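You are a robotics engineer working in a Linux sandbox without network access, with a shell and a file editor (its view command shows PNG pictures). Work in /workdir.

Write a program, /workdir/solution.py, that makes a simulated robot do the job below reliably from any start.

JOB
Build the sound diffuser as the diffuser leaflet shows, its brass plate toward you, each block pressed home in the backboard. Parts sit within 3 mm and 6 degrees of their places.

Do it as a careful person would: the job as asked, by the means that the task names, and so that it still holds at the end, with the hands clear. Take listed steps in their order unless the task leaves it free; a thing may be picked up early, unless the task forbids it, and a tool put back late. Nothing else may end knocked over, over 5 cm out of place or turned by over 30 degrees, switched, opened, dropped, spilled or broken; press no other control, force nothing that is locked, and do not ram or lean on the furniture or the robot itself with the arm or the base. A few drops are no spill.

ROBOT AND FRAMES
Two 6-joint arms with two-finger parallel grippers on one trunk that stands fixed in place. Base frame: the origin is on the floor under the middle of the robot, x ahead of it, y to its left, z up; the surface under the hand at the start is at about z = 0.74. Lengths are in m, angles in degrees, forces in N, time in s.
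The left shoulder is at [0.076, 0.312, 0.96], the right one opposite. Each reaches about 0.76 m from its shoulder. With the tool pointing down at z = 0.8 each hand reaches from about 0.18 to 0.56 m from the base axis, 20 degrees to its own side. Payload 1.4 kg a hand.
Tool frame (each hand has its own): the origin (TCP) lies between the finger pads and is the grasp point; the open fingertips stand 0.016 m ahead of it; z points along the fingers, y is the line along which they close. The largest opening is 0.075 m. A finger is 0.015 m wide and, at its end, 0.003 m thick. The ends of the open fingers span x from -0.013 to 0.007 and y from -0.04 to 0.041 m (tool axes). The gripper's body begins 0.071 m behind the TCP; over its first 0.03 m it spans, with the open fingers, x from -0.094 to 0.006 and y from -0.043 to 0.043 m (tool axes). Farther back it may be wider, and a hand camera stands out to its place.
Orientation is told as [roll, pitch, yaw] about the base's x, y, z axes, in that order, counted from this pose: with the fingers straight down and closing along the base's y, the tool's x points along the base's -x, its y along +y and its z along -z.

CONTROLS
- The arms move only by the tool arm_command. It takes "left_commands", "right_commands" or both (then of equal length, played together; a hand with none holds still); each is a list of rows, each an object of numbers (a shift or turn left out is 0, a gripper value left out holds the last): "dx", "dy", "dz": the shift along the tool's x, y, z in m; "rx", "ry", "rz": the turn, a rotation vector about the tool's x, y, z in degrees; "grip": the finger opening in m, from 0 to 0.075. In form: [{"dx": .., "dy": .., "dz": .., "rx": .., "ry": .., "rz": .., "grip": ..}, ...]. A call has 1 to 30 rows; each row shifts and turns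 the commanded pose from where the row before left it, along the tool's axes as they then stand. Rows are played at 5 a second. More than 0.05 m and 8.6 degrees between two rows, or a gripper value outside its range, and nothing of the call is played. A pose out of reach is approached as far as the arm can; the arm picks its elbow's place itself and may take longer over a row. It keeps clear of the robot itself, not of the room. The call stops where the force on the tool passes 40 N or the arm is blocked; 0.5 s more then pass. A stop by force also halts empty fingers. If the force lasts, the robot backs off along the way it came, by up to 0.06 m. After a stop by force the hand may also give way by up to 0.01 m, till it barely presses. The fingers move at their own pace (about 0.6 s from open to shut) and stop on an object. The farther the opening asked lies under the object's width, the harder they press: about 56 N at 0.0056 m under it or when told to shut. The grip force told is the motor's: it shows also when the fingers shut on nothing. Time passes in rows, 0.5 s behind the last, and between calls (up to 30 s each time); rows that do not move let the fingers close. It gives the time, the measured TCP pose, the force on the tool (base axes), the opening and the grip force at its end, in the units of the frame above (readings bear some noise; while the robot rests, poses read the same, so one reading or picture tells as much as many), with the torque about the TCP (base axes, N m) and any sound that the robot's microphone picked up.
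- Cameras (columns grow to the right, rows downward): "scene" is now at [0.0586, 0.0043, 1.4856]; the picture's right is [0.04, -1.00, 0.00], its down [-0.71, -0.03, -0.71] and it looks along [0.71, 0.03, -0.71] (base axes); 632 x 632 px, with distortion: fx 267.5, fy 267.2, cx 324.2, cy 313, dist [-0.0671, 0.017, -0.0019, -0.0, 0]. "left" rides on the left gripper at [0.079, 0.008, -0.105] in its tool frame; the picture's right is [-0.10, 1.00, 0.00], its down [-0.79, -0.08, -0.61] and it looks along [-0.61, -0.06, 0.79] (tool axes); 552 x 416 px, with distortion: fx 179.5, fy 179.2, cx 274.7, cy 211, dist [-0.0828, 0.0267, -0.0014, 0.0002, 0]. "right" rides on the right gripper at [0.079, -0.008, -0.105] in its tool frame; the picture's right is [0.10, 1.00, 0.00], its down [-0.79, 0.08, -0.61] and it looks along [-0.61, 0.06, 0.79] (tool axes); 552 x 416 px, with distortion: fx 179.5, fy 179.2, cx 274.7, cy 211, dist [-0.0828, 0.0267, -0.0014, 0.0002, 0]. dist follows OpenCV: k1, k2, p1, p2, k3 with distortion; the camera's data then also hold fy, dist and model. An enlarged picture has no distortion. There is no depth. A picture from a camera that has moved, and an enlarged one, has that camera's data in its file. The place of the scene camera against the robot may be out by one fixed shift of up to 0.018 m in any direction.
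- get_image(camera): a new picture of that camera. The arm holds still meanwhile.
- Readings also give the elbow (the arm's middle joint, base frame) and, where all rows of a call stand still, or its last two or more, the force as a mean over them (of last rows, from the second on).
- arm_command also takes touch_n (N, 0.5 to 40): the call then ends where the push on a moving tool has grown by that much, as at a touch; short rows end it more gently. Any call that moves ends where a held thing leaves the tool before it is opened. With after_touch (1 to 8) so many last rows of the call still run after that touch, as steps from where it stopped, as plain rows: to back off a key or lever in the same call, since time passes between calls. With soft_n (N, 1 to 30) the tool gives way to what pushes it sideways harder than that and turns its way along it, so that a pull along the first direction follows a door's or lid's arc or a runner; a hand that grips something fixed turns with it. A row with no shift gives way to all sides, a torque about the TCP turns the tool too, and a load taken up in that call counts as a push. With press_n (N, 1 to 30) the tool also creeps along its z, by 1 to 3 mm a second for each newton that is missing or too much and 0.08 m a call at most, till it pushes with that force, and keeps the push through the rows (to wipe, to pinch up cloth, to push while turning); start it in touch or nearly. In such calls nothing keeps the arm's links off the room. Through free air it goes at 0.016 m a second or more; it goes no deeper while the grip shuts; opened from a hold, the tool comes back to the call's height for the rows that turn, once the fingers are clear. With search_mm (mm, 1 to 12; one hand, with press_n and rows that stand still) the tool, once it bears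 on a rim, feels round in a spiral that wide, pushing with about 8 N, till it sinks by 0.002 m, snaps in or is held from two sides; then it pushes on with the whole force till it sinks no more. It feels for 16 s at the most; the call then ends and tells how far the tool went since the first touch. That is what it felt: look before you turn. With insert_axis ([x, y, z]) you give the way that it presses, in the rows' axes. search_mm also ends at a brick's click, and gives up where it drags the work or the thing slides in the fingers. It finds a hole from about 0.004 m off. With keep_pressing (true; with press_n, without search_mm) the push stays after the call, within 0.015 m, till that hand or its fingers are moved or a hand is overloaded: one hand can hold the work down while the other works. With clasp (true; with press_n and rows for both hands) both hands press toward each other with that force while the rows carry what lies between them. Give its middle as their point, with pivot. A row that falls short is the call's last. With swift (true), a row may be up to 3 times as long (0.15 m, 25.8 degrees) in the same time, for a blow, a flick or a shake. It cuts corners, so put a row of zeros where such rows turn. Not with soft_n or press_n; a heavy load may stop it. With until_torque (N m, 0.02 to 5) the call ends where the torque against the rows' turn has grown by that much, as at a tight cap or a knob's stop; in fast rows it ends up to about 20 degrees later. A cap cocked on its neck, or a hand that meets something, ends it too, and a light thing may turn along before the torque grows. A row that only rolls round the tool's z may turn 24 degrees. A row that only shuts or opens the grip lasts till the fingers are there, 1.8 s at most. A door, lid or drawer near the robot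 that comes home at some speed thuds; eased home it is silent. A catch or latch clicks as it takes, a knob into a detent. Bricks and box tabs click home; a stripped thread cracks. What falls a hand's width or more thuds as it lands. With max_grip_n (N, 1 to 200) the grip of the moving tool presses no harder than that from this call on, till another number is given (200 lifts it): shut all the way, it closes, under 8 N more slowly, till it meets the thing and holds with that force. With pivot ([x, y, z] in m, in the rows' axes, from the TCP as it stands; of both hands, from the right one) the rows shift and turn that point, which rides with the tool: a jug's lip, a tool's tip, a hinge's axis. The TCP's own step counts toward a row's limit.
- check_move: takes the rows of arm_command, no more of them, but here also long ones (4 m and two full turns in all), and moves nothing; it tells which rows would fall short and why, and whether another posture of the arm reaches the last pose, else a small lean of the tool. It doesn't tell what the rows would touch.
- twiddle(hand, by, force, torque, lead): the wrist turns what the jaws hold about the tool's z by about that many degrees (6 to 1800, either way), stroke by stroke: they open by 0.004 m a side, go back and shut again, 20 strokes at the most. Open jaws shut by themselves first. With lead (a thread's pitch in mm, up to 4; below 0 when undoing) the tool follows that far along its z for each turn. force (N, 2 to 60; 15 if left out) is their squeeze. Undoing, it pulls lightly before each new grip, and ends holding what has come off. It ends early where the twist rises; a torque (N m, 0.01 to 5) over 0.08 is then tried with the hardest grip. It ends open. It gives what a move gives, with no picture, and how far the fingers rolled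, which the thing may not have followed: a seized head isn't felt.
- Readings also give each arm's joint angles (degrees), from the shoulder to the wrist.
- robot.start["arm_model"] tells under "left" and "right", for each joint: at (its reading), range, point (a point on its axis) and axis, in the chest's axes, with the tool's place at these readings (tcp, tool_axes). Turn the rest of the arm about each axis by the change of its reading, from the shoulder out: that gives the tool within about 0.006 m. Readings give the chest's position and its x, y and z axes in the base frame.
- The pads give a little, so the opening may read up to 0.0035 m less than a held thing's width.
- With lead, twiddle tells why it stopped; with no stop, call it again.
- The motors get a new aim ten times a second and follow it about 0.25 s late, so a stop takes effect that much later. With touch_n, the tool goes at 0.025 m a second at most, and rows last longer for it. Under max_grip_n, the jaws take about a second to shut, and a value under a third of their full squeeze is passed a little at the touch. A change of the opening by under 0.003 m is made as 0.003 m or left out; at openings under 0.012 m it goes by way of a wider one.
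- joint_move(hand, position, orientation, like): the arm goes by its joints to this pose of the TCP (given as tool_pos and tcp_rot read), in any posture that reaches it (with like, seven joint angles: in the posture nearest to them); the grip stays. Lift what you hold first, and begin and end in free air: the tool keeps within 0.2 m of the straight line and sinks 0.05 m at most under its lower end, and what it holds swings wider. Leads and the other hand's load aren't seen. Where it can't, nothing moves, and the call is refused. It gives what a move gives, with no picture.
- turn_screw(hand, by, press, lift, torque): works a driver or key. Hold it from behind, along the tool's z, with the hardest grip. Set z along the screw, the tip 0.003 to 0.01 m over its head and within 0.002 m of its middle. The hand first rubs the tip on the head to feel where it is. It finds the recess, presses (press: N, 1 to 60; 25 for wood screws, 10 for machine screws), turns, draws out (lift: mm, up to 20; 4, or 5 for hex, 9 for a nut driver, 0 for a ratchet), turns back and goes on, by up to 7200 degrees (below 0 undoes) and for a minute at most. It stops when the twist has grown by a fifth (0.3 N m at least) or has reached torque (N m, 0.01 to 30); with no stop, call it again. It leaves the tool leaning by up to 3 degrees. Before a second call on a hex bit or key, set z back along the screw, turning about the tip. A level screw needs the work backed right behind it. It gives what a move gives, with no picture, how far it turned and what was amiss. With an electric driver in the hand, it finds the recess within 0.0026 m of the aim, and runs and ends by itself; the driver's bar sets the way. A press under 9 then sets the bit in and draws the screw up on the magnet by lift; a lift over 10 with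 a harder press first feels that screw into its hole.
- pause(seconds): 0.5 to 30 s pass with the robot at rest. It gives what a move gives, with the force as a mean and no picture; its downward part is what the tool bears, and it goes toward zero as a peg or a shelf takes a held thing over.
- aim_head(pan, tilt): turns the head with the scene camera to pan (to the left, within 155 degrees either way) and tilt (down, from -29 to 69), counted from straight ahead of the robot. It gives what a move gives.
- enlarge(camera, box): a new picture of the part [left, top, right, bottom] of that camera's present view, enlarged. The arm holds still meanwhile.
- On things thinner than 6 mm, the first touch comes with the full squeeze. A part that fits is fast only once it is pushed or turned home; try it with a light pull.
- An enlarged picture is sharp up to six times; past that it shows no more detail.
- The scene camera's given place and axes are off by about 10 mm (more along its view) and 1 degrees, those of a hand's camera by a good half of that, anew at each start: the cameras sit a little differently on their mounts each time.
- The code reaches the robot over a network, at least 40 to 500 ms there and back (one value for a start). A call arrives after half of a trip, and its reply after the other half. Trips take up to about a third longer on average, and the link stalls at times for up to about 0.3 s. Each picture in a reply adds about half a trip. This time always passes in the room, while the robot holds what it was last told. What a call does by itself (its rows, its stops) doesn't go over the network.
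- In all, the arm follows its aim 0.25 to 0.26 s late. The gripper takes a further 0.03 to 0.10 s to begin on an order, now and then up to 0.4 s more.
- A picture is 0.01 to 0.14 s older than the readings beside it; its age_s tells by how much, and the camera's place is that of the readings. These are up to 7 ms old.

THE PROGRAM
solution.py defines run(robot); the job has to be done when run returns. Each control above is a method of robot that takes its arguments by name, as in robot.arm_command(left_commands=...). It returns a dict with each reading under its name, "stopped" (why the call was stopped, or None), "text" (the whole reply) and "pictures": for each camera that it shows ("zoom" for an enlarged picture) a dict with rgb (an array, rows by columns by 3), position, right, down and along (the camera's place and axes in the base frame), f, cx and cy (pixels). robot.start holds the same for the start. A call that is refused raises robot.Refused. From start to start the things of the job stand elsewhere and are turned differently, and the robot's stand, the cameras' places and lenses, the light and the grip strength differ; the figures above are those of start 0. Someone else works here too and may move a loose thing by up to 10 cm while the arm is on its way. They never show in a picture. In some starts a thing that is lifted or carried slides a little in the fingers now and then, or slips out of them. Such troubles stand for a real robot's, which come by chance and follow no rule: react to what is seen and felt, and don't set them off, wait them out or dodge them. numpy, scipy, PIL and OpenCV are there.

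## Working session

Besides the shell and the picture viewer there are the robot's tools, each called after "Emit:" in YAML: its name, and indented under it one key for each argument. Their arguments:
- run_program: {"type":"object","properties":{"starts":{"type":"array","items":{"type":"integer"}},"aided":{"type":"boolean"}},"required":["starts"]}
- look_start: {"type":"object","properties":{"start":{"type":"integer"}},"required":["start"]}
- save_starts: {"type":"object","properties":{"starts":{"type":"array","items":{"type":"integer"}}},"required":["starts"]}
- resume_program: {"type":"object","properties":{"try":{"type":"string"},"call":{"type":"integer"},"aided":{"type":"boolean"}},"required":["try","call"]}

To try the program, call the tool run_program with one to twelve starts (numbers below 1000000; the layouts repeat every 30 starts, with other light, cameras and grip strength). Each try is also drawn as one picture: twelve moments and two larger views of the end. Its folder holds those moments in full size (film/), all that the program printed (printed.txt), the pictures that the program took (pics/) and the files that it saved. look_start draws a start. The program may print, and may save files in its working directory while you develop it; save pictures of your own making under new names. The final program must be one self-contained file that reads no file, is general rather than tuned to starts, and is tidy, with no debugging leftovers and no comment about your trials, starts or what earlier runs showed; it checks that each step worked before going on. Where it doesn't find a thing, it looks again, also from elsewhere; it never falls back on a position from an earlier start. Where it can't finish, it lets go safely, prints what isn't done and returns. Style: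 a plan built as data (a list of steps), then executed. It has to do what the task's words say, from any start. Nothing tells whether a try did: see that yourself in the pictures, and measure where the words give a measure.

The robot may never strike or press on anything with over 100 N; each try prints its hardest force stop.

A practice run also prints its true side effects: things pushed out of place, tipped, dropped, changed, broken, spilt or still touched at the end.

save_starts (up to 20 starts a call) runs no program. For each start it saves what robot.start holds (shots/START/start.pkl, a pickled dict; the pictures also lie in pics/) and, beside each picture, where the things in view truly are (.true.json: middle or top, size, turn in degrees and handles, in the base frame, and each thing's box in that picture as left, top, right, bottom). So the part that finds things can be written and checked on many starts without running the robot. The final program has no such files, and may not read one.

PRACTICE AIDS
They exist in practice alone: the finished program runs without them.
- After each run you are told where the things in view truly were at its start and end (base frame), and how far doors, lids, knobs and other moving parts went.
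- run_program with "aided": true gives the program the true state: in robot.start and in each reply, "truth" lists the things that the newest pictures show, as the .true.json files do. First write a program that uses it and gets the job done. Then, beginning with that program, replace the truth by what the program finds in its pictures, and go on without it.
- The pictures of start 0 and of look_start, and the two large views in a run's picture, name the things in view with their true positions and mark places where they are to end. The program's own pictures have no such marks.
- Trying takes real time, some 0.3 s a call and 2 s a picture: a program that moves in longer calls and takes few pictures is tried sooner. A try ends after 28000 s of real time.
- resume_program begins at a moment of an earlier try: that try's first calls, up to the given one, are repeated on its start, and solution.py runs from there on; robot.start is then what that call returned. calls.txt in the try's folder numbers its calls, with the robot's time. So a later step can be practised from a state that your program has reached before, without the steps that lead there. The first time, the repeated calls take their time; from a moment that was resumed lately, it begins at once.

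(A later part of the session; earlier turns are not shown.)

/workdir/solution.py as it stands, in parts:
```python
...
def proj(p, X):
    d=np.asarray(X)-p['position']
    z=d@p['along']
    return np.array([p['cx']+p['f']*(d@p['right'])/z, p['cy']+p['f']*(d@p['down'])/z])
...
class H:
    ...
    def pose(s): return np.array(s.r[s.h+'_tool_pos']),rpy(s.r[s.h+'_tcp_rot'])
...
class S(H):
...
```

View /workdir/pics/m.png

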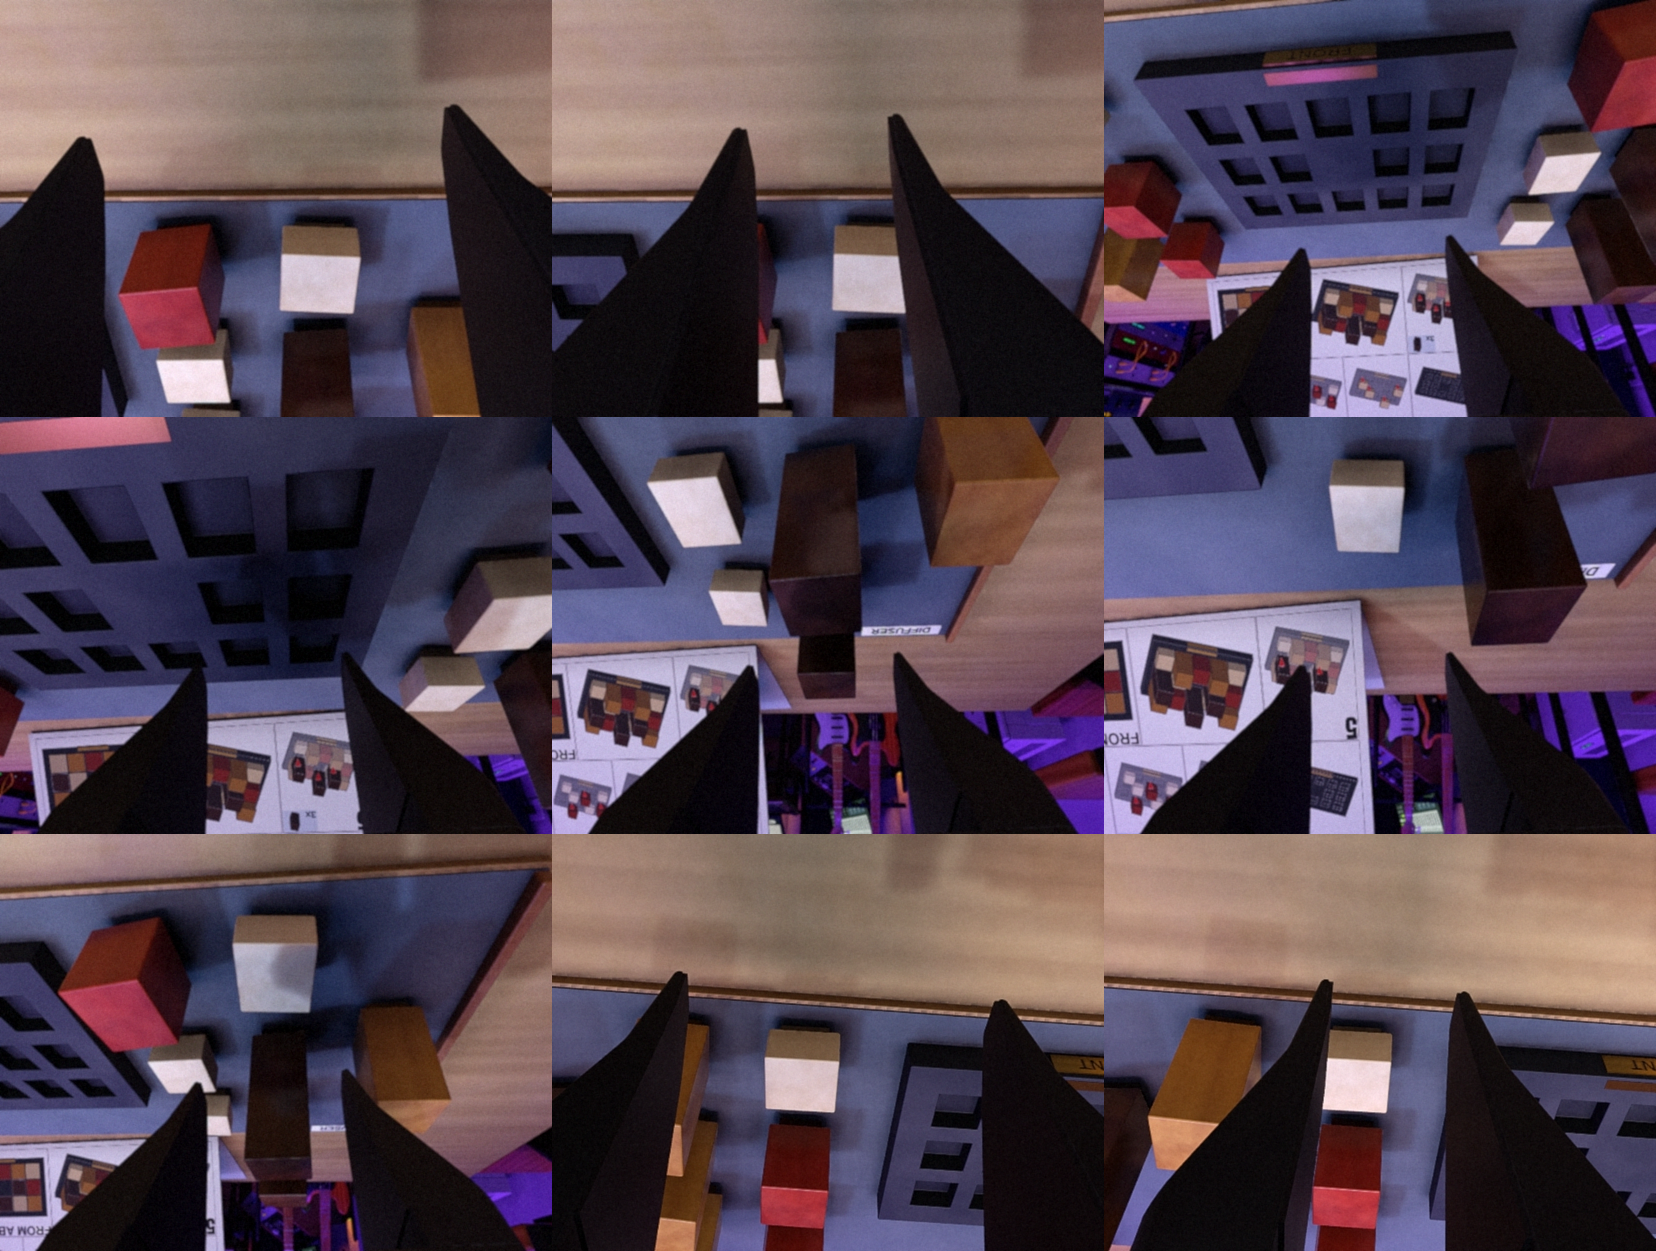

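```bash
cd /workdir
cat > dev/p1_base.py <<'EOF'
"""Builds the sound diffuser that the leaflet shows.

The head camera reads the leaflet's plan view and finds the backboard and the blocks. From these a list of steps
is made and then worked through. Each hand is steered by its own camera: the edges of the known solids are fitted
to its pictures, which tells where the fingers and the held block truly are against the block or the socket.
"""
import itertools
from dataclasses import dataclass

import cv2
import numpy as np
from scipy.optimize import linear_sum_assignment
from scipy.spatial import ConvexHull
from scipy.spatial.transform import Rotation

cv2.setNumThreads(1)

# The kit. Lengths in m. The kinds are listed in the order of the leaflet's steps.
HEIGHTS = {"short": 0.025, "medium": 0.050, "tall": 0.075, "extra tall": 0.100}
SIDE = 0.040
TENON = 0.012
SOCKET = 0.0306
PITCH = 0.042
ROWS, COLUMNS = 3, 5
BOARD = np.array([0.154, 0.238, 0.022])
PLATE = (-0.0745, -0.0655, 0.035)
FLOOR_Z = 0.750
TABLE_Z = 0.740

X, Y, Z = np.eye(3)
FINGERS_DOWN = np.diag([-1.0, 1.0, -1.0])


class Trouble(Exception):
    """A step did not work out; the message says how."""


# ---------------------------------------------------------------- geometry

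def turn(vector):
    return Rotation.from_rotvec(vector).as_matrix()


def turn_vector(matrix):
    return Rotation.from_matrix(matrix).as_rotvec()


def wrap(angle, period):
    return (angle + period / 2) % period - period / 2


@dataclass
class Pose:
    R: np.ndarray
    p: np.ndarray

    def __matmul__(self, other):
        return Pose(self.R @ other.R, self.R @ other.p + self.p)

    def inverse(self):
        return Pose(self.R.T, -self.R.T @ self.p)

    def apply(self, points):
        return np.asarray(points) @ self.R.T + self.p

    def shifted(self, shift):
        return Pose(self.R, self.p + shift)

    def nudged(self, twist):
        """Shifted by twist[:3] and turned about its own origin by twist[3:], both in the outer axes."""
        return Pose(turn(twist[3:]) @ self.R, self.p + twist[:3])

    def twist_to(self, other):
        return np.r_[other.p - self.p, turn_vector(other.R @ self.R.T)]

    @property
    def yaw(self):
        return float(np.arctan2(-self.R[0, 1], self.R[1, 1]))


def upright(x, y, z, yaw):
    return Pose(turn(yaw * Z), np.array([x, y, z], float))


def box_corners(low, high):
    return np.array(list(itertools.product(*zip(low, high))), float)


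def hull_planes(points):
    """Rows [n, d] such that n . x + d <= 0 inside the convex hull of the points."""
    return np.unique(np.round(ConvexHull(points).equations, 7), axis=0)


def placed_planes(planes, pose):
    normals = planes[:, :3] @ pose.R.T
    return np.c_[normals, planes[:, 3] - normals @ pose.p]


def box_edges(low, high):
    """Each edge as its two ends, the normals of its two faces and the way to its darker side (if known)."""
    edges = []
    for axis in range(3):
        u, v = (axis + 1) % 3, (axis + 2) % 3
        for su, sv in itertools.product((-1, 1), repeat=2):
            a, b = np.array(low, float), np.array(high, float)
            a[u] = b[u] = high[u] if su > 0 else low[u]
            a[v] = b[v] = high[v] if sv > 0 else low[v]
            edges.append([a, b, su * np.eye(3)[u], sv * np.eye(3)[v], np.zeros(3)])
    return edges


def cell_offset(cell):
    """Rows count from the back and columns from the left, as in the leaflet's view from above."""
    row, column = cell
    return np.array([((ROWS - 1) / 2 - row) * PITCH, ((COLUMNS - 1) / 2 - column) * PITCH, 0.0])


class Block:
    """A block. Its pose is that of its shoulder's middle, where the tenon begins; z runs up the block."""

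    def __init__(self, kind, pose):
        self.kind, self.pose, self.height = kind, pose, HEIGHTS[kind]
        self.low, self.high = np.array([-SIDE / 2, -SIDE / 2, 0]), np.array([SIDE / 2, SIDE / 2, self.height])
        self.edges = np.array(box_edges(self.low, self.high))
        self.planes = hull_planes(box_corners(self.low, self.high))

    def solids(self):
        return [placed_planes(self.planes, self.pose)]

    def visible_edges(self):
        return self.edges

    @property
    def top(self):
        return self.pose.apply(self.height * Z)


class Board:
    """The backboard and the blocks seated in it. Its pose is that of its top's middle; the plate is toward -x."""

    def __init__(self, pose, cells):
        self.pose, self.cells, self.seated = pose, list(cells), {}
        self.low, self.high = BOARD * [-0.5, -0.5, -1], BOARD * [0.5, 0.5, 0]
        self.planes = hull_planes(box_corners(self.low, self.high))

    def seat(self, cell):
        return self.pose @ Pose(np.eye(3), cell_offset(cell))

    def blocks(self):
        return [Block(kind, self.seat(cell)) for cell, kind in self.seated.items()]

    def solids(self):
        return [placed_planes(self.planes, self.pose)] + [block.solids()[0] for block in self.blocks()]

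    def visible_edges(self):
        edges = box_edges(self.low, self.high)
        near, far, half = PLATE
        for x, darker in ((near, -X), (far, X)):
            edges.append([np.array([x, -half, 0]), np.array([x, half, 0]), Z, Z, darker])
        for side in (-1, 1):
            edges.append([np.array([near, side * half, 0]), np.array([far, side * half, 0]), Z, Z, side * Y])
        for cell in self.cells:
            middle = cell_offset(cell)
            if cell in self.seated:
                top = [SIDE / 2, SIDE / 2, HEIGHTS[self.seated[cell]]]
                edges += box_edges(middle - [SIDE / 2, SIDE / 2, 0], middle + top)
                continue
            for out, along in ((X, Y), (-X, Y), (Y, X), (-Y, X)):
                rim = middle + out * SOCKET / 2
                edges.append([rim - along * SOCKET / 2, rim + along * SOCKET / 2, -out, -out, -Z - out])
        return np.array(edges)

EOF
cat > dev/p2_fit.py <<'EOF'

# ---------------------------------------------------------------- fitting solids to pictures

def sample(image, pixels):
    """The image's values at the pixels, an array of shape (n, m, 2)."""
    pixels = np.asarray(pixels, np.float32)
    return cv2.remap(image, pixels[..., 0], pixels[..., 1], cv2.INTER_LINEAR, borderMode=cv2.BORDER_CONSTANT)


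def camera_pose(picture):
    axes = np.c_[picture["right"], picture["down"], picture["along"]]
    return Pose(Rotation.from_matrix(axes).as_matrix(), np.array(picture["position"], float))


class View:
    """An enlarged (undistorted) picture. The camera rides on the rig, whose pose a fit may correct."""

    def __init__(self, picture, rig, mount):
        self.rgb = np.asarray(picture["rgb"], np.float32)
        self.f, self.centre = picture["f"], np.array([picture["cx"], picture["cy"]])
        self.size = np.array(self.rgb.shape[1::-1])
        self.rig, self.mount = rig, mount
        smooth = cv2.GaussianBlur(self.rgb, (0, 0), 1.0)
        level = 8 * (cv2.GaussianBlur(self.rgb.mean(axis=2), (0, 0), 6.0) + 20)[..., None]
        self.gx = cv2.Sobel(smooth, cv2.CV_32F, 1, 0) / level
        self.gy = cv2.Sobel(smooth, cv2.CV_32F, 0, 1) / level
        self.maps = {}

    @property
    def camera(self):
        return self.rig @ self.mount

    def project(self, points, camera=None):
        camera = camera or self.camera
        local = (points - camera.p) @ camera.R
        return self.centre + self.f * local[..., :2] / np.maximum(local[..., 2:], 1e-3)

    def holds(self, pixels, margin=3):
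        return np.all((pixels > margin) & (pixels < self.size - 1 - margin), axis=-1)

    def colours(self, points):
        return sample(self.rgb, self.project(points).reshape(-1, points.shape[-2], 2)).reshape(points.shape)

    def edge_maps(self, blur):
        """How strongly edges of each of eight directions stand out near each pixel."""
        if blur not in self.maps:
            layers = []
            for angle in np.arange(8) * np.pi / 8:
                across = cv2.GaussianBlur(self.gx * np.float32(np.cos(angle)) + self.gy * np.float32(np.sin(angle)),
                                          (0, 0), 1.0)
                along = self.gy * np.float32(np.cos(angle)) - self.gx * np.float32(np.sin(angle))
                power = np.linalg.norm(across, axis=2) - 1.5 * np.linalg.norm(along, axis=2)
                layers.append(cv2.GaussianBlur(edge_strength(power), (0, 0), blur))
            self.maps[blur] = np.array(layers)
        return self.maps[blur]

    def edge_support(self, pixels, normals, blur):
        """Mean edge strength under each set of model pixels."""
        bins = np.round(np.arctan2(normals[..., 1], normals[..., 0]) * 8 / np.pi).astype(int) % 8
        spots = np.clip(np.round(pixels), 0, self.size - 1).astype(int)
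        return (self.edge_maps(blur)[bins, spots[..., 1], spots[..., 0]] * self.holds(pixels, 0)).mean(axis=-1)


def edge_strength(gradient):
    square = np.maximum(gradient, 0) ** 2
    return square / (square + 0.045 ** 2)


def hidden(eye, points, solids):
    """Which points lie behind or inside any of the convex solids, seen from the eye."""
    rays = points - eye
    reach = 1 - 0.0015 / np.linalg.norm(rays, axis=1)
    result = np.zeros(len(points), bool)
    for planes in solids:
        rate = rays @ planes[:, :3].T
        cross = -(planes[:, :3] @ eye + planes[:, 3]) / np.where(np.abs(rate) < 1e-9, 1e-9, rate)
        enter = np.where(rate < -1e-9, cross, 0).max(axis=1)
        leave = np.where(rate >= -1e-9, cross, np.inf).min(axis=1)
        result |= (enter < leave - 1e-4) & (enter < reach)
    return result


def edge_points(view, body, solids, spacing=9.0):
    """Points on the body's edges that the camera sees: rows of (point, direction, darker side), in its own axes."""
    edges = body.visible_edges()
    camera = view.camera
    sight = body.pose.inverse().apply(camera.p) - (edges[:, 0] + edges[:, 1]) / 2
    sight /= np.linalg.norm(sight, axis=1, keepdims=True)
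    facing = np.maximum((sight * edges[:, 2]).sum(axis=1), (sight * edges[:, 3]).sum(axis=1))
    edges = edges[facing > 0.04]
    ends = view.project(body.pose.apply(edges[:, :2]))
    counts = np.clip(np.linalg.norm(ends[:, 1] - ends[:, 0], axis=1) / spacing, 1, 40).astype(int)
    edges = np.repeat(edges, counts, axis=0)
    share = np.concatenate([(np.arange(n) + 0.75) / (n + 0.5) for n in counts] + [[]])[:, None]
    span = edges[:, 1] - edges[:, 0]
    points = np.stack([edges[:, 0] + share * span, span / np.linalg.norm(span, axis=1, keepdims=True),
                       edges[:, 4]], axis=1)
    world = body.pose.apply(points[:, 0])
    keep = view.holds(view.project(world)) & ((world - camera.p) @ camera.R[:, 2] > 0.02)
    return points[keep][~hidden(camera.p, world[keep], solids)]


def projected_edges(view, pose, points):
    """World points, pixels, unit normals in the picture, and the sign of the brightness step along each normal."""
    world = pose.apply(points[:, 0])
    pixels = view.project(world)
    along = view.project(world + 1e-4 * points[:, 1] @ pose.R.T) - pixels
    normals = along[:, ::-1] * [-1, 1] / (np.linalg.norm(along, axis=1, keepdims=True) + 1e-12)
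    darker = view.project(world + 1e-4 * points[:, 2] @ pose.R.T) - pixels
    return world, pixels, normals, -np.sign(np.round((darker * normals).sum(axis=1), 6))


def find_edges(view, pixels, normals, signs, width):
    """For each model pixel: how far along its normal the picture's edge lies, and how sure that is (0 to 1)."""
    reach = int(2.5 * width) + 2
    steps = np.arange(-reach, reach + 1.0)
    gradient = 0
    for aside in (-3, 0, 3):
        spots = (pixels + aside * normals[:, ::-1] * [1, -1])[:, None] + steps[:, None] * normals[:, None]
        gradient = gradient + (sample(view.gx, spots) * normals[:, :1, None]
                               + sample(view.gy, spots) * normals[:, 1:, None]) / 3
    power = np.linalg.norm(gradient, axis=2) * (gradient.sum(axis=2) * signs[:, None] >= 0)
    before, here, after = power[:, :-2], power[:, 1:-1], power[:, 2:]
    offsets = steps[1:-1] + np.clip(0.5 * (after - before) / np.maximum(2 * here - before - after, 1e-9), -1, 1)
    weights = ((here > before) & (here >= after)) * edge_strength(here) * np.exp(-0.5 * (offsets / width) ** 2)
    sharpened = weights ** 2
    return (sharpened * offsets).sum(axis=1) / (sharpened.sum(axis=1) + 1e-12), weights.max(axis=1)


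def spread(shift, lift, lean, yaw):
    """Prior spreads of a twist: sideways and upward (m), leaning and about the vertical (degrees)."""
    return np.diag(np.r_[shift, shift, lift, np.radians([lean, lean, yaw])])


FIXED = np.zeros((6, 6))


def fit(view, rig_freedom, movers, solids, widths):
    """Moves the rig and the bodies so that their edges fall on those of the picture.

    movers lists (body, freedom). A freedom is a matrix whose columns are the twists of one standard deviation;
    solids() gives all that hides edges. Returns for each body the count of points seen and their support (0 to 1).
    """
    count = 6 * (1 + len(movers))
    state = np.zeros(count)
    rig, starts = view.rig, [body.pose for body, _ in movers]
    for index, width in enumerate(widths):
        if index % 3 == 0:
            hiding = solids()
            points = [edge_points(view, body, hiding) for body, _ in movers]
            owner = np.repeat(np.arange(len(movers)), [len(some) for some in points])
        if len(owner) == 0:
            return [(0, 0.0)] * len(movers)
        parts = [projected_edges(view, body.pose, some) for (body, _), some in zip(movers, points)]
        world, pixels, normals, signs = (np.concatenate(column) for column in zip(*parts))
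        offsets, weights = find_edges(view, pixels, normals, signs, width)
        camera = view.camera
        depth = (world - camera.p) @ camera.R[:, 2]
        slope = np.c_[view.f * normals, -((pixels - view.centre) * normals).sum(axis=1)] / depth[:, None]
        slope = slope @ camera.R.T
        jacobian = np.zeros((len(owner), count))
        jacobian[:, :6] = -np.c_[slope, np.cross(world - view.rig.p, slope)] @ rig_freedom
        for k, (body, freedom) in enumerate(movers):
            own = owner == k
            jacobian[own, 6 * k + 6:6 * k + 12] = np.c_[slope[own], np.cross(world[own] - body.pose.p,
                                                                               slope[own])] @ freedom
        weighted = jacobian.T * weights / max(width, 1.5) ** 2
        state += np.linalg.solve(weighted @ jacobian + np.eye(count), weighted @ offsets - state)
        view.rig = rig.nudged(rig_freedom @ state[:6])
        for k, (body, freedom) in enumerate(movers):
            body.pose = starts[k].nudged(freedom @ state[6 * k + 6:6 * k + 12])
    return [(int((owner == k).sum()), float(weights[owner == k].sum() / max((owner == k).sum(), 1)))
            for k in range(len(movers))]


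def narrowing(width):
    """Search widths (pixels) from the given one down to the finest."""
    return [w for w in (14, 12, 10, 8, 8, 6, 6, 4, 4, 3, 3, 2, 2, 2, 1.5, 1.5, 1.5) if w <= width]


def solids_of(bodies, others=()):
    return lambda: [solid for body in bodies for solid in body.solids()] + list(others)


def slide_search(view, body, solids, reach, step, yaws, blur=2.0):
    """Tries the body at shifts and turns round its pose and leaves it where the picture's edges agree best."""
    line = np.arange(-reach, reach + step / 2, step)
    shifts = np.array([(x, y, 0) for x in line for y in line])
    start, best = body.pose, (-1, body.pose)
    for yaw in yaws:
        body.pose = start.nudged(np.r_[0, 0, 0, 0, 0, yaw])
        points = edge_points(view, body, body.solids() + list(solids))
        if len(points) == 0:
            continue
        world, _, normals, _ = projected_edges(view, body.pose, points[::len(points) // 160 + 1])
        support = view.edge_support(view.project(world + shifts[:, None]), normals, blur)
        if support.max() > best[0]:
            best = (support.max(), body.pose.shifted(shifts[support.argmax()]))
    body.pose = best[1]

EOF
cat > dev/viz.py <<'EOF'
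import numpy as np, cv2
def overlay(S,view,bodies,solids,scale=2):
    im=cv2.resize(np.clip(255*(view.rgb/255)**0.7,0,255).astype(np.uint8),None,fx=scale,fy=scale,interpolation=cv2.INTER_CUBIC)
    for b in bodies:
        pts=S.edge_points(view,b,solids)
        if not len(pts): continue
        w,px,n,sg=S.projected_edges(view,b.pose,pts)
        off,wt=S.find_edges(view,px,n,sg,1.5)
        for p,k in zip(px,wt):
            cv2.circle(im,(int(round(((p[0]+.5)*scale-.5)*16)),int(round(((p[1]+.5)*scale-.5)*16))),int(20*scale/2+4),(0,255,0) if k>0.4 else (255,255,0),-1,cv2.LINE_AA,4)
    return im
def save(path,ims,cols):
    h=max(i.shape[0] for i in ims);w=max(i.shape[1] for i in ims)
    rows=(len(ims)+cols-1)//cols
    W=np.zeros((rows*h,cols*w,3),np.uint8)
    for k,i in enumerate(ims): W[k//cols*h:k//cols*h+i.shape[0],k%cols*w:k%cols*w+i.shape[1]]=i
    cv2.imwrite(path,W[...,::-1])
EOF
cd dev; cat p1_base.py p2_fit.py > S.py; cat > t1.py <<'EOF'
import S,pickle,numpy as np,viz,time,json
from S import *
np.set_printoptions(precision=2,suppress=True,linewidth=150)
truth=[t for t in json.load(open('../shots/0/pics/000_scene.true.json'))['things'] if 'block' in t['name']]
def blocks(): return [Block(t['name'][:-6],upright(*t['centre'][:2],.762,np.radians(t['yaw']+90))) for t in truth]
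cells=[(r,c) for r in range(3) for c in range(5) if (r,c)!=(1,2)]
if __name__=='__main__':
  ims=[]
  for s in (0,3,5,22):
    log=pickle.load(open(f'../runs/008_start{s}/log.pkl','rb'))
    zs=[e[2]['pictures']['zoom'] for e in log if e[0]=='zoom' and e[1]=='scene']
    for k in (0,1,2):
        t=time.time()
        cam=camera_pose(zs[k]);v=View(zs[k],cam,Pose(np.eye(3),np.zeros(3)))
        B=Board(upright(.52,-.035,.772,0),cells);bl=blocks()
        p0=B.pose
        slide_search(v,B,[],0.04,0.002,[-0.02,0,0.02])
        v.rig=p0@B.pose.inverse()@v.rig;B.pose=p0
        r=fit(v,spread(.02,.02,2,2),[(B,FIXED)]+[(b,FIXED) for b in bl],solids_of([B]+bl),narrowing(6))
        print(s,k,round(v.f),cam.twist_to(v.rig)*[1e3,1e3,1e3,57.3,57.3,57.3],[round(x[1],2) for x in r],round(time.time()-t,2))
        if s==3 and k: ims.append(viz.overlay(S,v,[B]+bl,solids_of([B]+bl)(),1.5))
  viz.save('../pics/m.png',ims,2)
EOF
python3 t1.py
```

```text
0 0 473 [-4.26  2.72  2.79 -0.76 -0.5   0.13] [0.9, 0.87, 0.87, 0.89, 0.79, 0.84, 0.89, 0.84, 0.87, 0.88, 0.88, 0.8, 0.89, 0.87, 0.89] 0.51
0 1 972 [-1.11  6.52  6.42 -1.05 -0.22  0.11] [0.85, 0.92, 0.0, 0.0, 0.83, 0.0, 0.88, 0.88, 0.9, 0.0, 0.0, 0.87, 0.89, 0.0, 0.0] 0.34
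0 2 966 [-1.68  1.01  5.62 -0.53 -0.3   0.09] [0.85, 0.0, 0.84, 0.88, 0.0, 0.94, 0.0, 0.0, 0.0, 0.82, 0.89, 0.0, 0.0, 0.9, 0.88] 0.41
3 0 473 [ 14.42  15.55 -13.07  -0.21   0.22   1.04] [0.9, 0.86, 0.85, 0.94, 0.8, 0.89, 0.89, 0.83, 0.87, 0.88, 0.88, 0.82, 0.85, 0.91, 0.85] 0.35
3 1 973 [18.48 18.55 -8.31 -0.49  0.6   1.08] [0.85, 0.92, 0.0, 0.0, 0.83, 0.0, 0.88, 0.87, 0.89, 0.0, 0.0, 0.9, 0.86, 0.0, 0.0] 0.35
3 2 965 [16.94 12.48 -9.56  0.09  0.45  1.07] [0.85, 0.0, 0.82, 0.87, 0.0, 0.94, 0.0, 0.0, 0.0, 0.81, 0.89, 0.0, 0.0, 0.88, 0.87] 0.35
5 0 473 [-25.47   3.38   4.75   0.32   0.1    0.22] [0.91, 0.83, 0.88, 0.94, 0.82, 0.85, 0.89, 0.86, 0.87, 0.88, 0.89, 0.82, 0.86, 0.89, 0.88] 0.39
5 1 968 [-22.52   5.53   9.08   0.11   0.4    0.25] [0.86, 0.94, 0.0, 0.0, 0.84, 0.0, 0.89, 0.88, 0.91, 0.0, 0.0, 0.88, 0.89, 0.0, 0.0] 0.39
5 2 968 [-22.36   0.33   8.46   0.61   0.36   0.23] [0.86, 0.0, 0.85, 0.87, 0.0, 0.93, 0.0, 0.0, 0.0, 0.82, 0.89, 0.0, 0.0, 0.9, 0.89] 0.39
22 0 474 [  2.24   8.76 -14.37   0.49   0.32   0.34] [0.88, 0.86, 0.84, 0.8, 0.79, 0.82, 0.9, 0.83, 0.84, 0.88, 0.88, 0.8, 0.89, 0.91, 0.83] 0.42
22 1 974 [ 6.37 11.17 -9.4   0.25  0.69  0.39] [0.84, 0.93, 0.0, 0.0, 0.83, 0.0, 0.88, 0.86, 0.87, 0.0, 0.0, 0.88, 0.89, 0.0, 0.0] 0.4
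22 2 965 [  5.15   4.61 -10.65   0.84   0.57   0.41] [0.84, 0.0, 0.82, 0.88, 0.0, 0.9, 0.0, 0.0, 0.0, 0.81, 0.9, 0.0, 0.0, 0.88, 0.87] 0.45
```

View /workdir/pics/m.png

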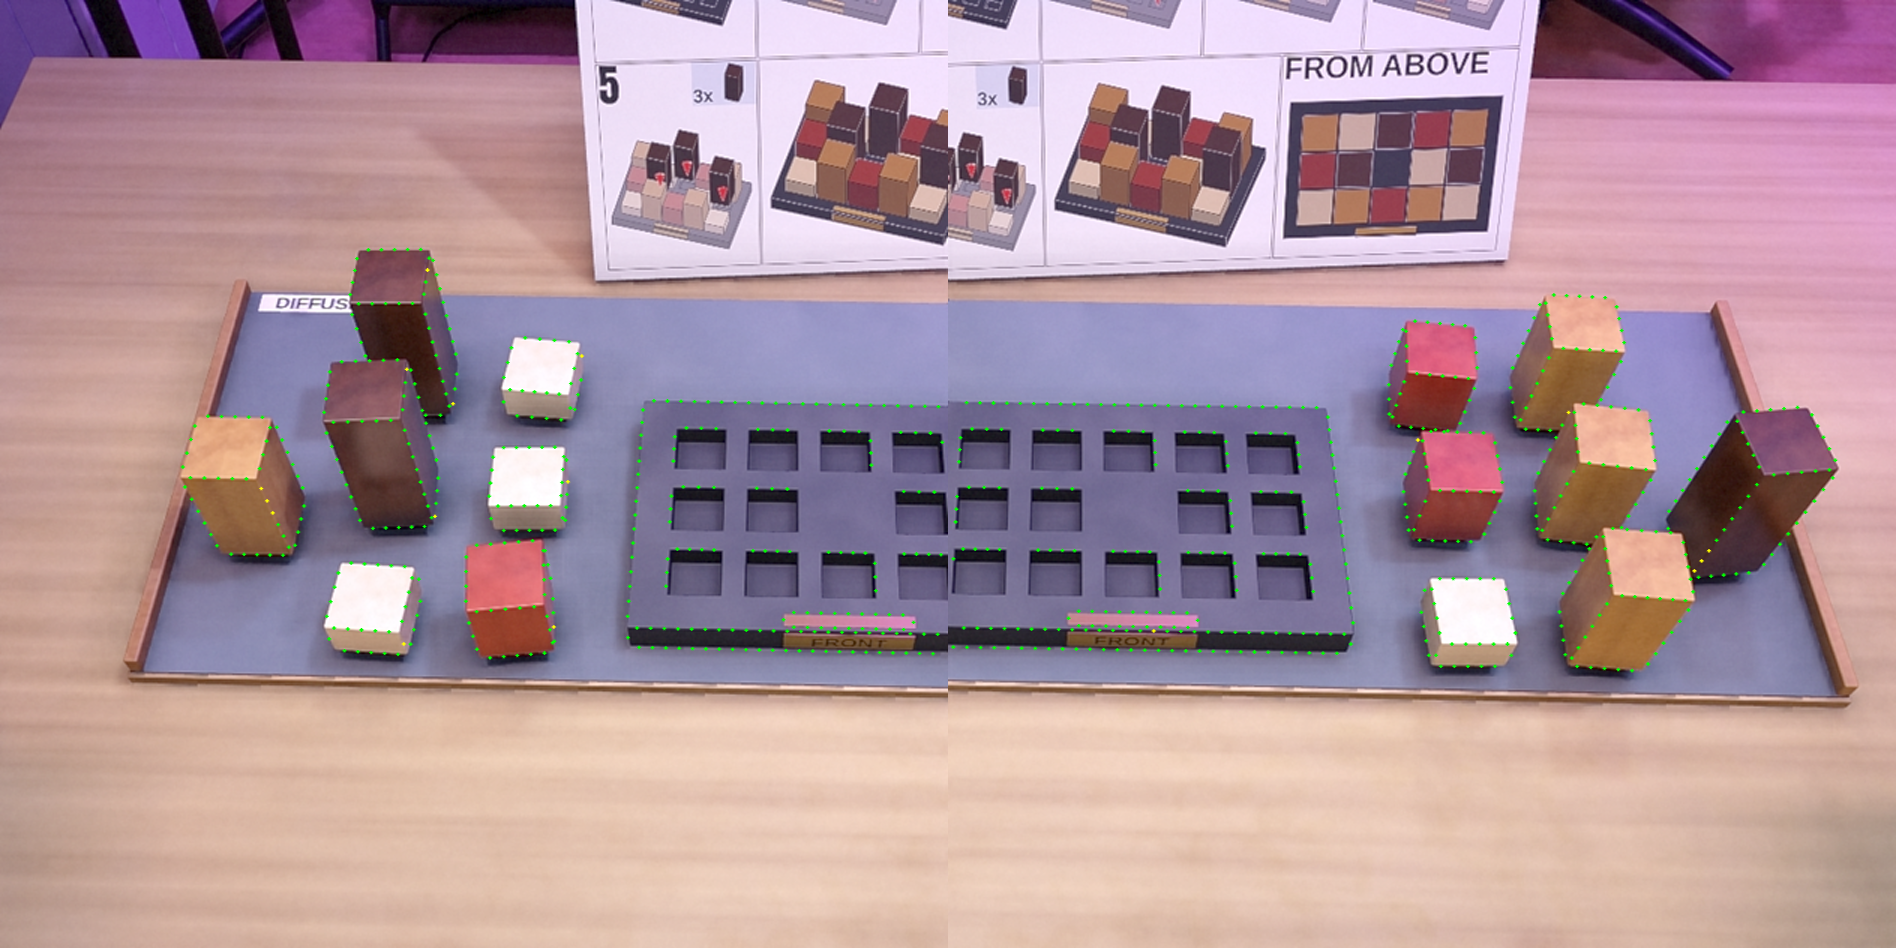

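```bash
cd /workdir/dev; cat > t2.py <<'EOF'
import S,pickle,numpy as np,viz,time
from S import *
from t1 import blocks,cells
np.set_printoptions(precision=1,suppress=True,linewidth=170)
def read_pose(r,h): return Pose(Rotation.from_euler('xyz',r[h+'_tcp_rot'],degrees=True).as_matrix()@FINGERS_DOWN,np.array(r[h+'_tool_pos']))
def tips(v,gap):
    g=cv2.GaussianBlur(v.rgb.max(axis=2),(0,0),1.0);out=[]
    for side in(-1,1):
        c=v.project(v.rig.apply([0.005,side*(gap/2+0.001),0.016]));r=int(v.f*0.09)
        x0,y0=max(int(c[0])-r,0),max(int(c[1])-r,0)
        w=g[y0:int(c[1])+r,x0:int(c[0])+r]
        lo,hi=np.percentile(w,5),np.median(w[:5])
        m=w<(lo+hi)/2
        m=cv2.morphologyEx(m.astype(np.uint8),cv2.MORPH_OPEN,np.ones((3,3)))
        ys,xs=np.nonzero(m);top=ys.min();k=ys<=top+5
        out.append([x0+xs[k].mean(),y0+top])
    return np.array(out)
if __name__=='__main__':
  for s in (0,3,5,22):
    log=pickle.load(open(f'../runs/008_start{s}/log.pkl','rb'))
    for h in('left','right'):
        zs=[e[2] for e in log if e[0]=='zoom' and e[1]==h]
        res=[]
        for r in zs[:2]:
            T=read_pose(r,h);p=r['pictures']['zoom'];M=T.inverse()@camera_pose(p)
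            v=View(p,Pose(np.eye(3),np.zeros(3)),M);gap=r[h+'_finger_gap']
            t=tips(v,gap);rays=np.c_[(t-v.centre)/v.f,[1,1]]@M.R.T
            res.append((gap,rays,M))
        # solve tip (x,y0,z) and extra half width from two gaps
        A=[];b=[]
        for gap,rays,M in res:
            for side,ray in zip((-1,1),rays):
                u=ray/np.linalg.norm(ray);P=np.eye(3)-np.outer(u,u)
                A.append(P@np.c_[np.eye(3),side*Y]);b.append(P@(M.p-side*gap/2*Y))
        x=np.linalg.lstsq(np.vstack(A),np.concatenate(b),rcond=None)[0]
        x2=np.linalg.lstsq(np.vstack(A[:2])[:,:3],np.concatenate(b[:2])-np.vstack(A[:2])[:,3]*0.0012,rcond=None)[0]
        print(s,h,res[0][2].p*1e3,x*1e3,x2*1e3,(np.vstack(A)@x-np.concatenate(b))*1e3)
EOF
python3 t2.py
```

```text
Traceback (most recent call last):
  File "/workdir/dev/t2.py", line 25, in <module>
    T=read_pose(r,h);p=r['pictures']['zoom'];M=T.inverse()@camera_pose(p)
  File "/workdir/dev/t2.py", line 5, in read_pose
    def read_pose(r,h): return Pose(Rotation.from_euler('xyz',r[h+'_tcp_rot'],degrees=True).as_matrix()@FINGERS_DOWN,np.array(r[h+'_tool_pos']))
                                                              ~^^^^^^^^^^^^^^
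KeyError: 'left_tcp_rot'
```

```bash
cd /workdir/dev; python3 - <<'EOF'
s=open('t2.py').read()
s=s.replace("for r in zs[:2]:","st=log[0][1];M=read_pose(st,h).inverse()@camera_pose(st['pictures'][h])\n        for r,gap in zip(zs[:2],(0.075,0.03)):")
s=s.replace("T=read_pose(r,h);p=r['pictures']['zoom'];M=T.inverse()@camera_pose(p)","p=r['pictures']['zoom']").replace(";gap=r[h+'_finger_gap']","")
open('t2.py','w').write(s)
EOF
python3 t2.py; python3 -c "
import pickle
log=pickle.load(open('../runs/008_start0/log.pkl','rb'))
print([ (e[2].keys()) for e in log if e[0] in('zoom','img')][:2])"
```

```text
0 left [  78.5    8.4 -105.7] [ 3.1  4.2 14.5  1.2] [ 3.2  4.2 14.5] [-0.2 -0.  -0.2  0.2 -0.   0.1 -0.   0.  -0.   0.1  0.   0.1]
0 right [  78.7   -7.3 -104.9] [ 9.5 -0.6 10.9  1.4] [10.  -0.6 10.3] [-0.4 -0.  -0.3  0.4 -0.   0.2 -0.2  0.  -0.1  0.2  0.   0.1]
3 left [  78.2    8.2 -105.7] [16.3 -0.1  5.9  1.5] [16.7 -0.   5.1] [ 0.1 -0.   0.  -0.  -0.   0.   0.   0.   0.  -0.1  0.  -0. ]
3 right [  78.5   -7.3 -104.9] [-4.9  2.1 28.8  0.9] [-5.9  1.2 30.3] [-0.6  0.8 -0.2  0.7  1.1  0.1 -0.2 -0.8 -0.2  0.1 -1.1  0.3]
5 left [  79.8    8.4 -105.9] [ 7.1  1.  16.3  1.9] [ 8.2  1.1 14.2] [ 0.2  0.   0.2 -0.1  0.  -0.1  0.  -0.   0.  -0.2 -0.  -0.1]
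5 right [  79.6   -7.2 -104.9] [ 3.8  1.3 11.8  1.8] [ 4.9  1.1 10.2] [-0.1 -0.  -0.1  0.1 -0.   0.1  0.   0.   0.   0.   0.   0. ]
22 left [  79.8    8.3 -105.7] [ 3.5  1.  13.8  1.9] [ 4.9  1.1 11.6] [ 0.3  0.1  0.2 -0.2  0.1 -0.2  0.  -0.1 -0.  -0.  -0.1 -0. ]
22 right [  79.9   -7.4 -104.6] [11.6 -3.3 19.1  2.3] [13.4 -3.4 15.8] [-0.1  0.  -0.1  0.   0.   0.  -0.1 -0.  -0.   0.1 -0.   0.1]
[dict_keys(['stopped', 'text', 'taken', 'truth', 'pictures']), dict_keys(['stopped', 'text', '1.77 times; it has an f, cx and cy of its own', 'truth', 'pictures'])]
```

```bash
cd /workdir/dev; cat > p3_hand_vision.py <<'EOF'

# ---------------------------------------------------------------- the gripper as its own camera sees it

def finger_corners(gap, side):
    """A hull round one finger, in the tool's axes."""
    inner = gap / 2 - 0.001
    return np.vstack([box_corners([-0.009, inner, 0.017], [0.007, inner + 0.005, 0.017]),
                      box_corners([-0.057, inner, -0.044], [0.008, inner + 0.022, -0.044]),
                      box_corners([-0.095, inner, -0.072], [0.008, inner + 0.036, -0.072])]) * [1, side, 1]


def gripper_solids(tool, gap):
    hulls = [finger_corners(gap, -1), finger_corners(gap, 1), box_corners([-0.1, -0.07, -0.2], [0.01, 0.07, -0.068])]
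    return [placed_planes(hull_planes(hull), tool) for hull in hulls]


def fingertip(gap, side):
    """The corner of the fingertip that stands highest in the hand's picture."""
    return np.array([0.005, side * (gap / 2 + 0.0016), 0.015])


def mount_from_fingertips(picture, mount, gap):
    """The camera's true place on the tool, from where the open fingertips show against the bare table."""
    view = View(picture, Pose(np.eye(3), np.zeros(3)), mount)
    grey = cv2.GaussianBlur(view.rgb.max(axis=2), (0, 0), 1.0)
    tips = np.array([fingertip(gap, side) for side in (-1, 1)])
    seen, reach = [], int(0.12 * view.f)
    for u, v in view.project(tips).astype(int):
        left, top = max(u - reach, 0), max(v - reach, 0)
        window = grey[top:v + reach, left:u + reach]
        finger, table = np.percentile(window, 3), np.median(window[:5])
        dark = cv2.morphologyEx((window < 0.6 * finger + 0.4 * table).astype(np.uint8), cv2.MORPH_OPEN, np.ones((3, 3)))
        count, labels, stats, _ = cv2.connectedComponentsWithStats(dark)
        if count < 2 or table < finger + 40:
            return None
        rows, columns = np.nonzero(labels == 1 + stats[1:, cv2.CC_STAT_AREA].argmax())
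        if rows.min() == 0 or np.ptp(columns[rows <= rows.min() + 5]) > 0.035 * view.f:
            return None
        seen.append([left + columns[rows <= rows.min() + 5].mean(), top + rows.min()])
    freedom, state = spread(0.008, 0.008, 0.6, 0.6), np.zeros(6)

    def miss(at):
        return (view.project(tips, mount.nudged(freedom @ at)) - seen).ravel()

    for _ in range(5):
        slope = np.array([(miss(state + 1e-3 * e) - miss(state)) / 1e-3 for e in np.eye(6)]).T
        state -= np.linalg.solve(slope.T @ slope + np.eye(6), slope.T @ miss(state) + state)
    return mount.nudged(freedom @ state) if np.abs(state).max() < 4 else None


def swing_search(view, bodies, solids, reach, rolls):
    """The likeliest few rig poses among those that turn the camera by up to reach degrees and roll it."""
    parts = [projected_edges(view, body.pose, edge_points(view, body, solids)) for body in bodies]
    world, _, normals, _ = (np.concatenate(column) for column in zip(*parts))
    if len(world) < 10:
        return [view.rig]
    every = len(world) // 220 + 1
    camera, step = view.camera, 3.0 / view.f
    rays = (world[::every] - camera.p) @ camera.R
    line = np.arange(-int(np.radians(reach) / step), int(np.radians(reach) / step) + 1) * step
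    swings = np.array([(a, b, np.radians(c)) for c in rolls for a in line for b in line])
    support = []
    for some in np.array_split(swings, len(rolls)):
        local = rays @ turn(some)
        support.append(view.edge_support(view.centre + view.f * local[..., :2] / local[..., 2:], normals[::every], 2.5))
    support, rigs = np.concatenate(support), []
    for _ in range(3):
        best = swings[support.argmax()]
        rigs.append(Pose(camera.R @ turn(best), camera.p) @ view.mount.inverse())
        support[np.linalg.norm((swings - best)[:, :2], axis=1) < 3.5 * step] = -1
    return rigs

EOF
cat p1_base.py p2_fit.py p3_hand_vision.py > S.py; cat > t3.py <<'EOF'
import S,pickle,numpy as np,viz,time
from S import *
from t1 import blocks,cells
from t2 import read_pose
np.set_printoptions(precision=1,suppress=True,linewidth=170)
ims=[];R={}
for s in (0,3,5,22):
    log=pickle.load(open(f'../runs/008_start{s}/log.pkl','rb'))
    for h in('left','right'):
        zs=[e[2]['pictures']['zoom'] for e in log if e[0]=='zoom' and e[1]==h]
        st=log[0][1];M0=read_pose(st,h).inverse()@camera_pose(st['pictures'][h])
        M=mount_from_fingertips(zs[0],M0,0.075)
        print(s,h,M0.twist_to(M)*[1e3,1e3,1e3,57.3,57.3,57.3])
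        for k,p in enumerate(zs):
            t=time.time()
            gap=[.075,.03][k] if k<2 else .06
            T=camera_pose(p)@M0.inverse()
            v=View(p,T,M);B=Board(upright(.52,-.035,.772,0),cells);bl=blocks()
            bodies=[B]+bl
            sol=lambda: solids_of(bodies)()+gripper_solids(v.rig,gap)
            best=None;all_=[]
            for rig in swing_search(v,bodies,sol(),7,(-6,-3,0,3,6)):
                v.rig=rig
                r=fit(v,spread(.012,.012,3,3),[(b,FIXED) for b in bodies],sol,narrowing(10))
                sc=sum(a*b for a,b in r)/sum(a for a,b in r);all_.append(round(sc,2))
                if best is None or sc>best[0]: best=(sc,v.rig)
            v.rig=best[1]
            print('   ',k,T.p*1e3,T.twist_to(v.rig)*[1e3,1e3,1e3,57.3,57.3,57.3],all_,round(time.time()-t,2))
            if s==3 and h=='left' and k in(2,3,4,5): ims.append(viz.overlay(S,v,bodies,sol(),1.7))
            for b in [B]+bl:
                pts=edge_points(v,b,sol())
                if len(pts)==0 or best[0]<0.6: continue
                w,px,n,sg=projected_edges(v,b.pose,pts);off,wt=find_edges(v,px,n,sg,2)
                for P,W,px1,n1,o,k1 in zip(pts,w,px,n,off,wt):
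                    if k1<0.4: continue
                    # residual as mm along each body axis
                    g=[(v.project(W+1e-3*b.pose.R[:,a])-px1)@n1 for a in range(3)]
                    R.setdefault(getattr(b,'kind','board'),[]).append((*P[0],*P[1],*g,o))
pickle.dump(R,open('res.pkl','wb'))
viz.save('../pics/m.png',ims,2)
EOF
python3 t3.py
```

```text
0 left [ 2.6 -4.  -0.5  0.1  0.  -0.1]
    0 [298.7 202.5 919.9] [0.4 5.7 2.1 0.4 2.6 2.3] [0.89, 0.89, 0.89] 0.84
    1 [298.4 202.5 920.1] [0.1 5.6 2.3 0.4 2.5 2.4] [0.88, 0.88, 0.38] 0.64
    2 [446.  -12.4 924.5] [ 0.6  9.9 -6.4  1.1  2.2  2. ] [0.84, 0.84, 0.84] 0.82
    3 [515.   18.4 833.3] [-1.   8.3 -6.   0.6  2.4  1.7] [0.77, 0.76, 0.74] 0.72
    4 [528.  220.1 914.5] [-3.1  2.8 -3.9 -0.5  2.8  2.2] [0.87, 0.87, 0.87] 0.67
    5 [601.9 145.1 908.5] [-1.4  6.  -5.3 -0.2  3.2  2.2] [0.87, 0.87, 0.4] 0.62
    6 [452.1 217.7 869.6] [-3.5  3.2 -2.5 -0.6  2.7  1.9] [0.88, 0.88, 0.88] 0.66
0 right [-4.1  0.5  3.7  0.3 -0.  -0.5]
    0 [ 297.3 -201.8  918.5] [-0.1 -2.4  1.6 -1.3  0.3 -2.1] [0.85, 0.85, 0.85] 0.89
    1 [ 297.5 -201.5  918.6] [-0.7 -3.6  5.4 -1.1  1.  -1.9] [0.84, 0.44, 0.84] 0.65
    2 [443.2 -60.3 919.5] [-1.2 -2.8 -0.9 -0.7  0.5 -2.2] [0.84, 0.84, 0.83] 0.79
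    3 [513.6 -89.4 830.8] [-0.9 -1.3 -1.1 -0.5  1.2 -2.2] [0.74, 0.74, 0.39] 0.68
    4 [ 526.5 -223.3  914.2] [-2.1 -0.2 -1.2  0.1  1.2 -2.3] [0.84, 0.84, 0.84] 0.68
    5 [ 600.2 -215.5  907.2] [-1.8  2.3 -1.7 -0.1  1.7 -2.4] [0.85, 0.85, 0.35] 0.62
    6 [ 452.5 -222.8  867.1] [-2.5 -1.6  0.2 -0.2  1.  -2.3] [0.87, 0.87, 0.87] 0.71
3 left [-10.9   0.    8.7  -0.   -0.1   0. ]
    0 [298.7 204.2 919.2] [-0.6  2.6  3.2 -2.2  2.8  3.5] [0.86, 0.86, 0.86] 0.72
    1 [298.8 204.1 919.4] [-0.3  1.9  2.8 -1.9  2.8  3.6] [0.88, 0.88, 0.88] 0.62
    2 [445.8 -11.3 923.2] [-1.3  9.4 -6.  -1.6  3.5  1.9] [0.79, 0.79, 0.79] 0.88
    3 [513.4  18.6 833.3] [-1.1  7.4 -6.  -2.2  3.9  1.7] [0.78, 0.78, 0.33] 0.77
    4 [525.9 220.7 913.8] [-3.5  1.6 -3.6 -3.2  2.7  1.7] [0.83, 0.83, 0.83] 0.48
    5 [600.8 147.  908. ] [-2.1  5.8 -4.7 -2.9  3.3  2. ] [0.85, 0.85, 0.85] 0.48
    6 [451.1 218.  867.6] [-3.4  2.1 -2.5 -3.3  2.6  1.8] [0.84, 0.84, 0.84] 0.52Traceback (most recent call last):
  File "/workdir/dev/t3.py", line 13, in <module>
    print(s,h,M0.twist_to(M)*[1e3,1e3,1e3,57.3,57.3,57.3])
              ~~~~~~~~~~~^^^
  File "/workdir/dev/S.py", line 74, in twist_to
    return np.r_[other.p - self.p, turn_vector(other.R @ self.R.T)]
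                 ^^^^^^^
AttributeError: 'NoneType' object has no attribute 'p'
```

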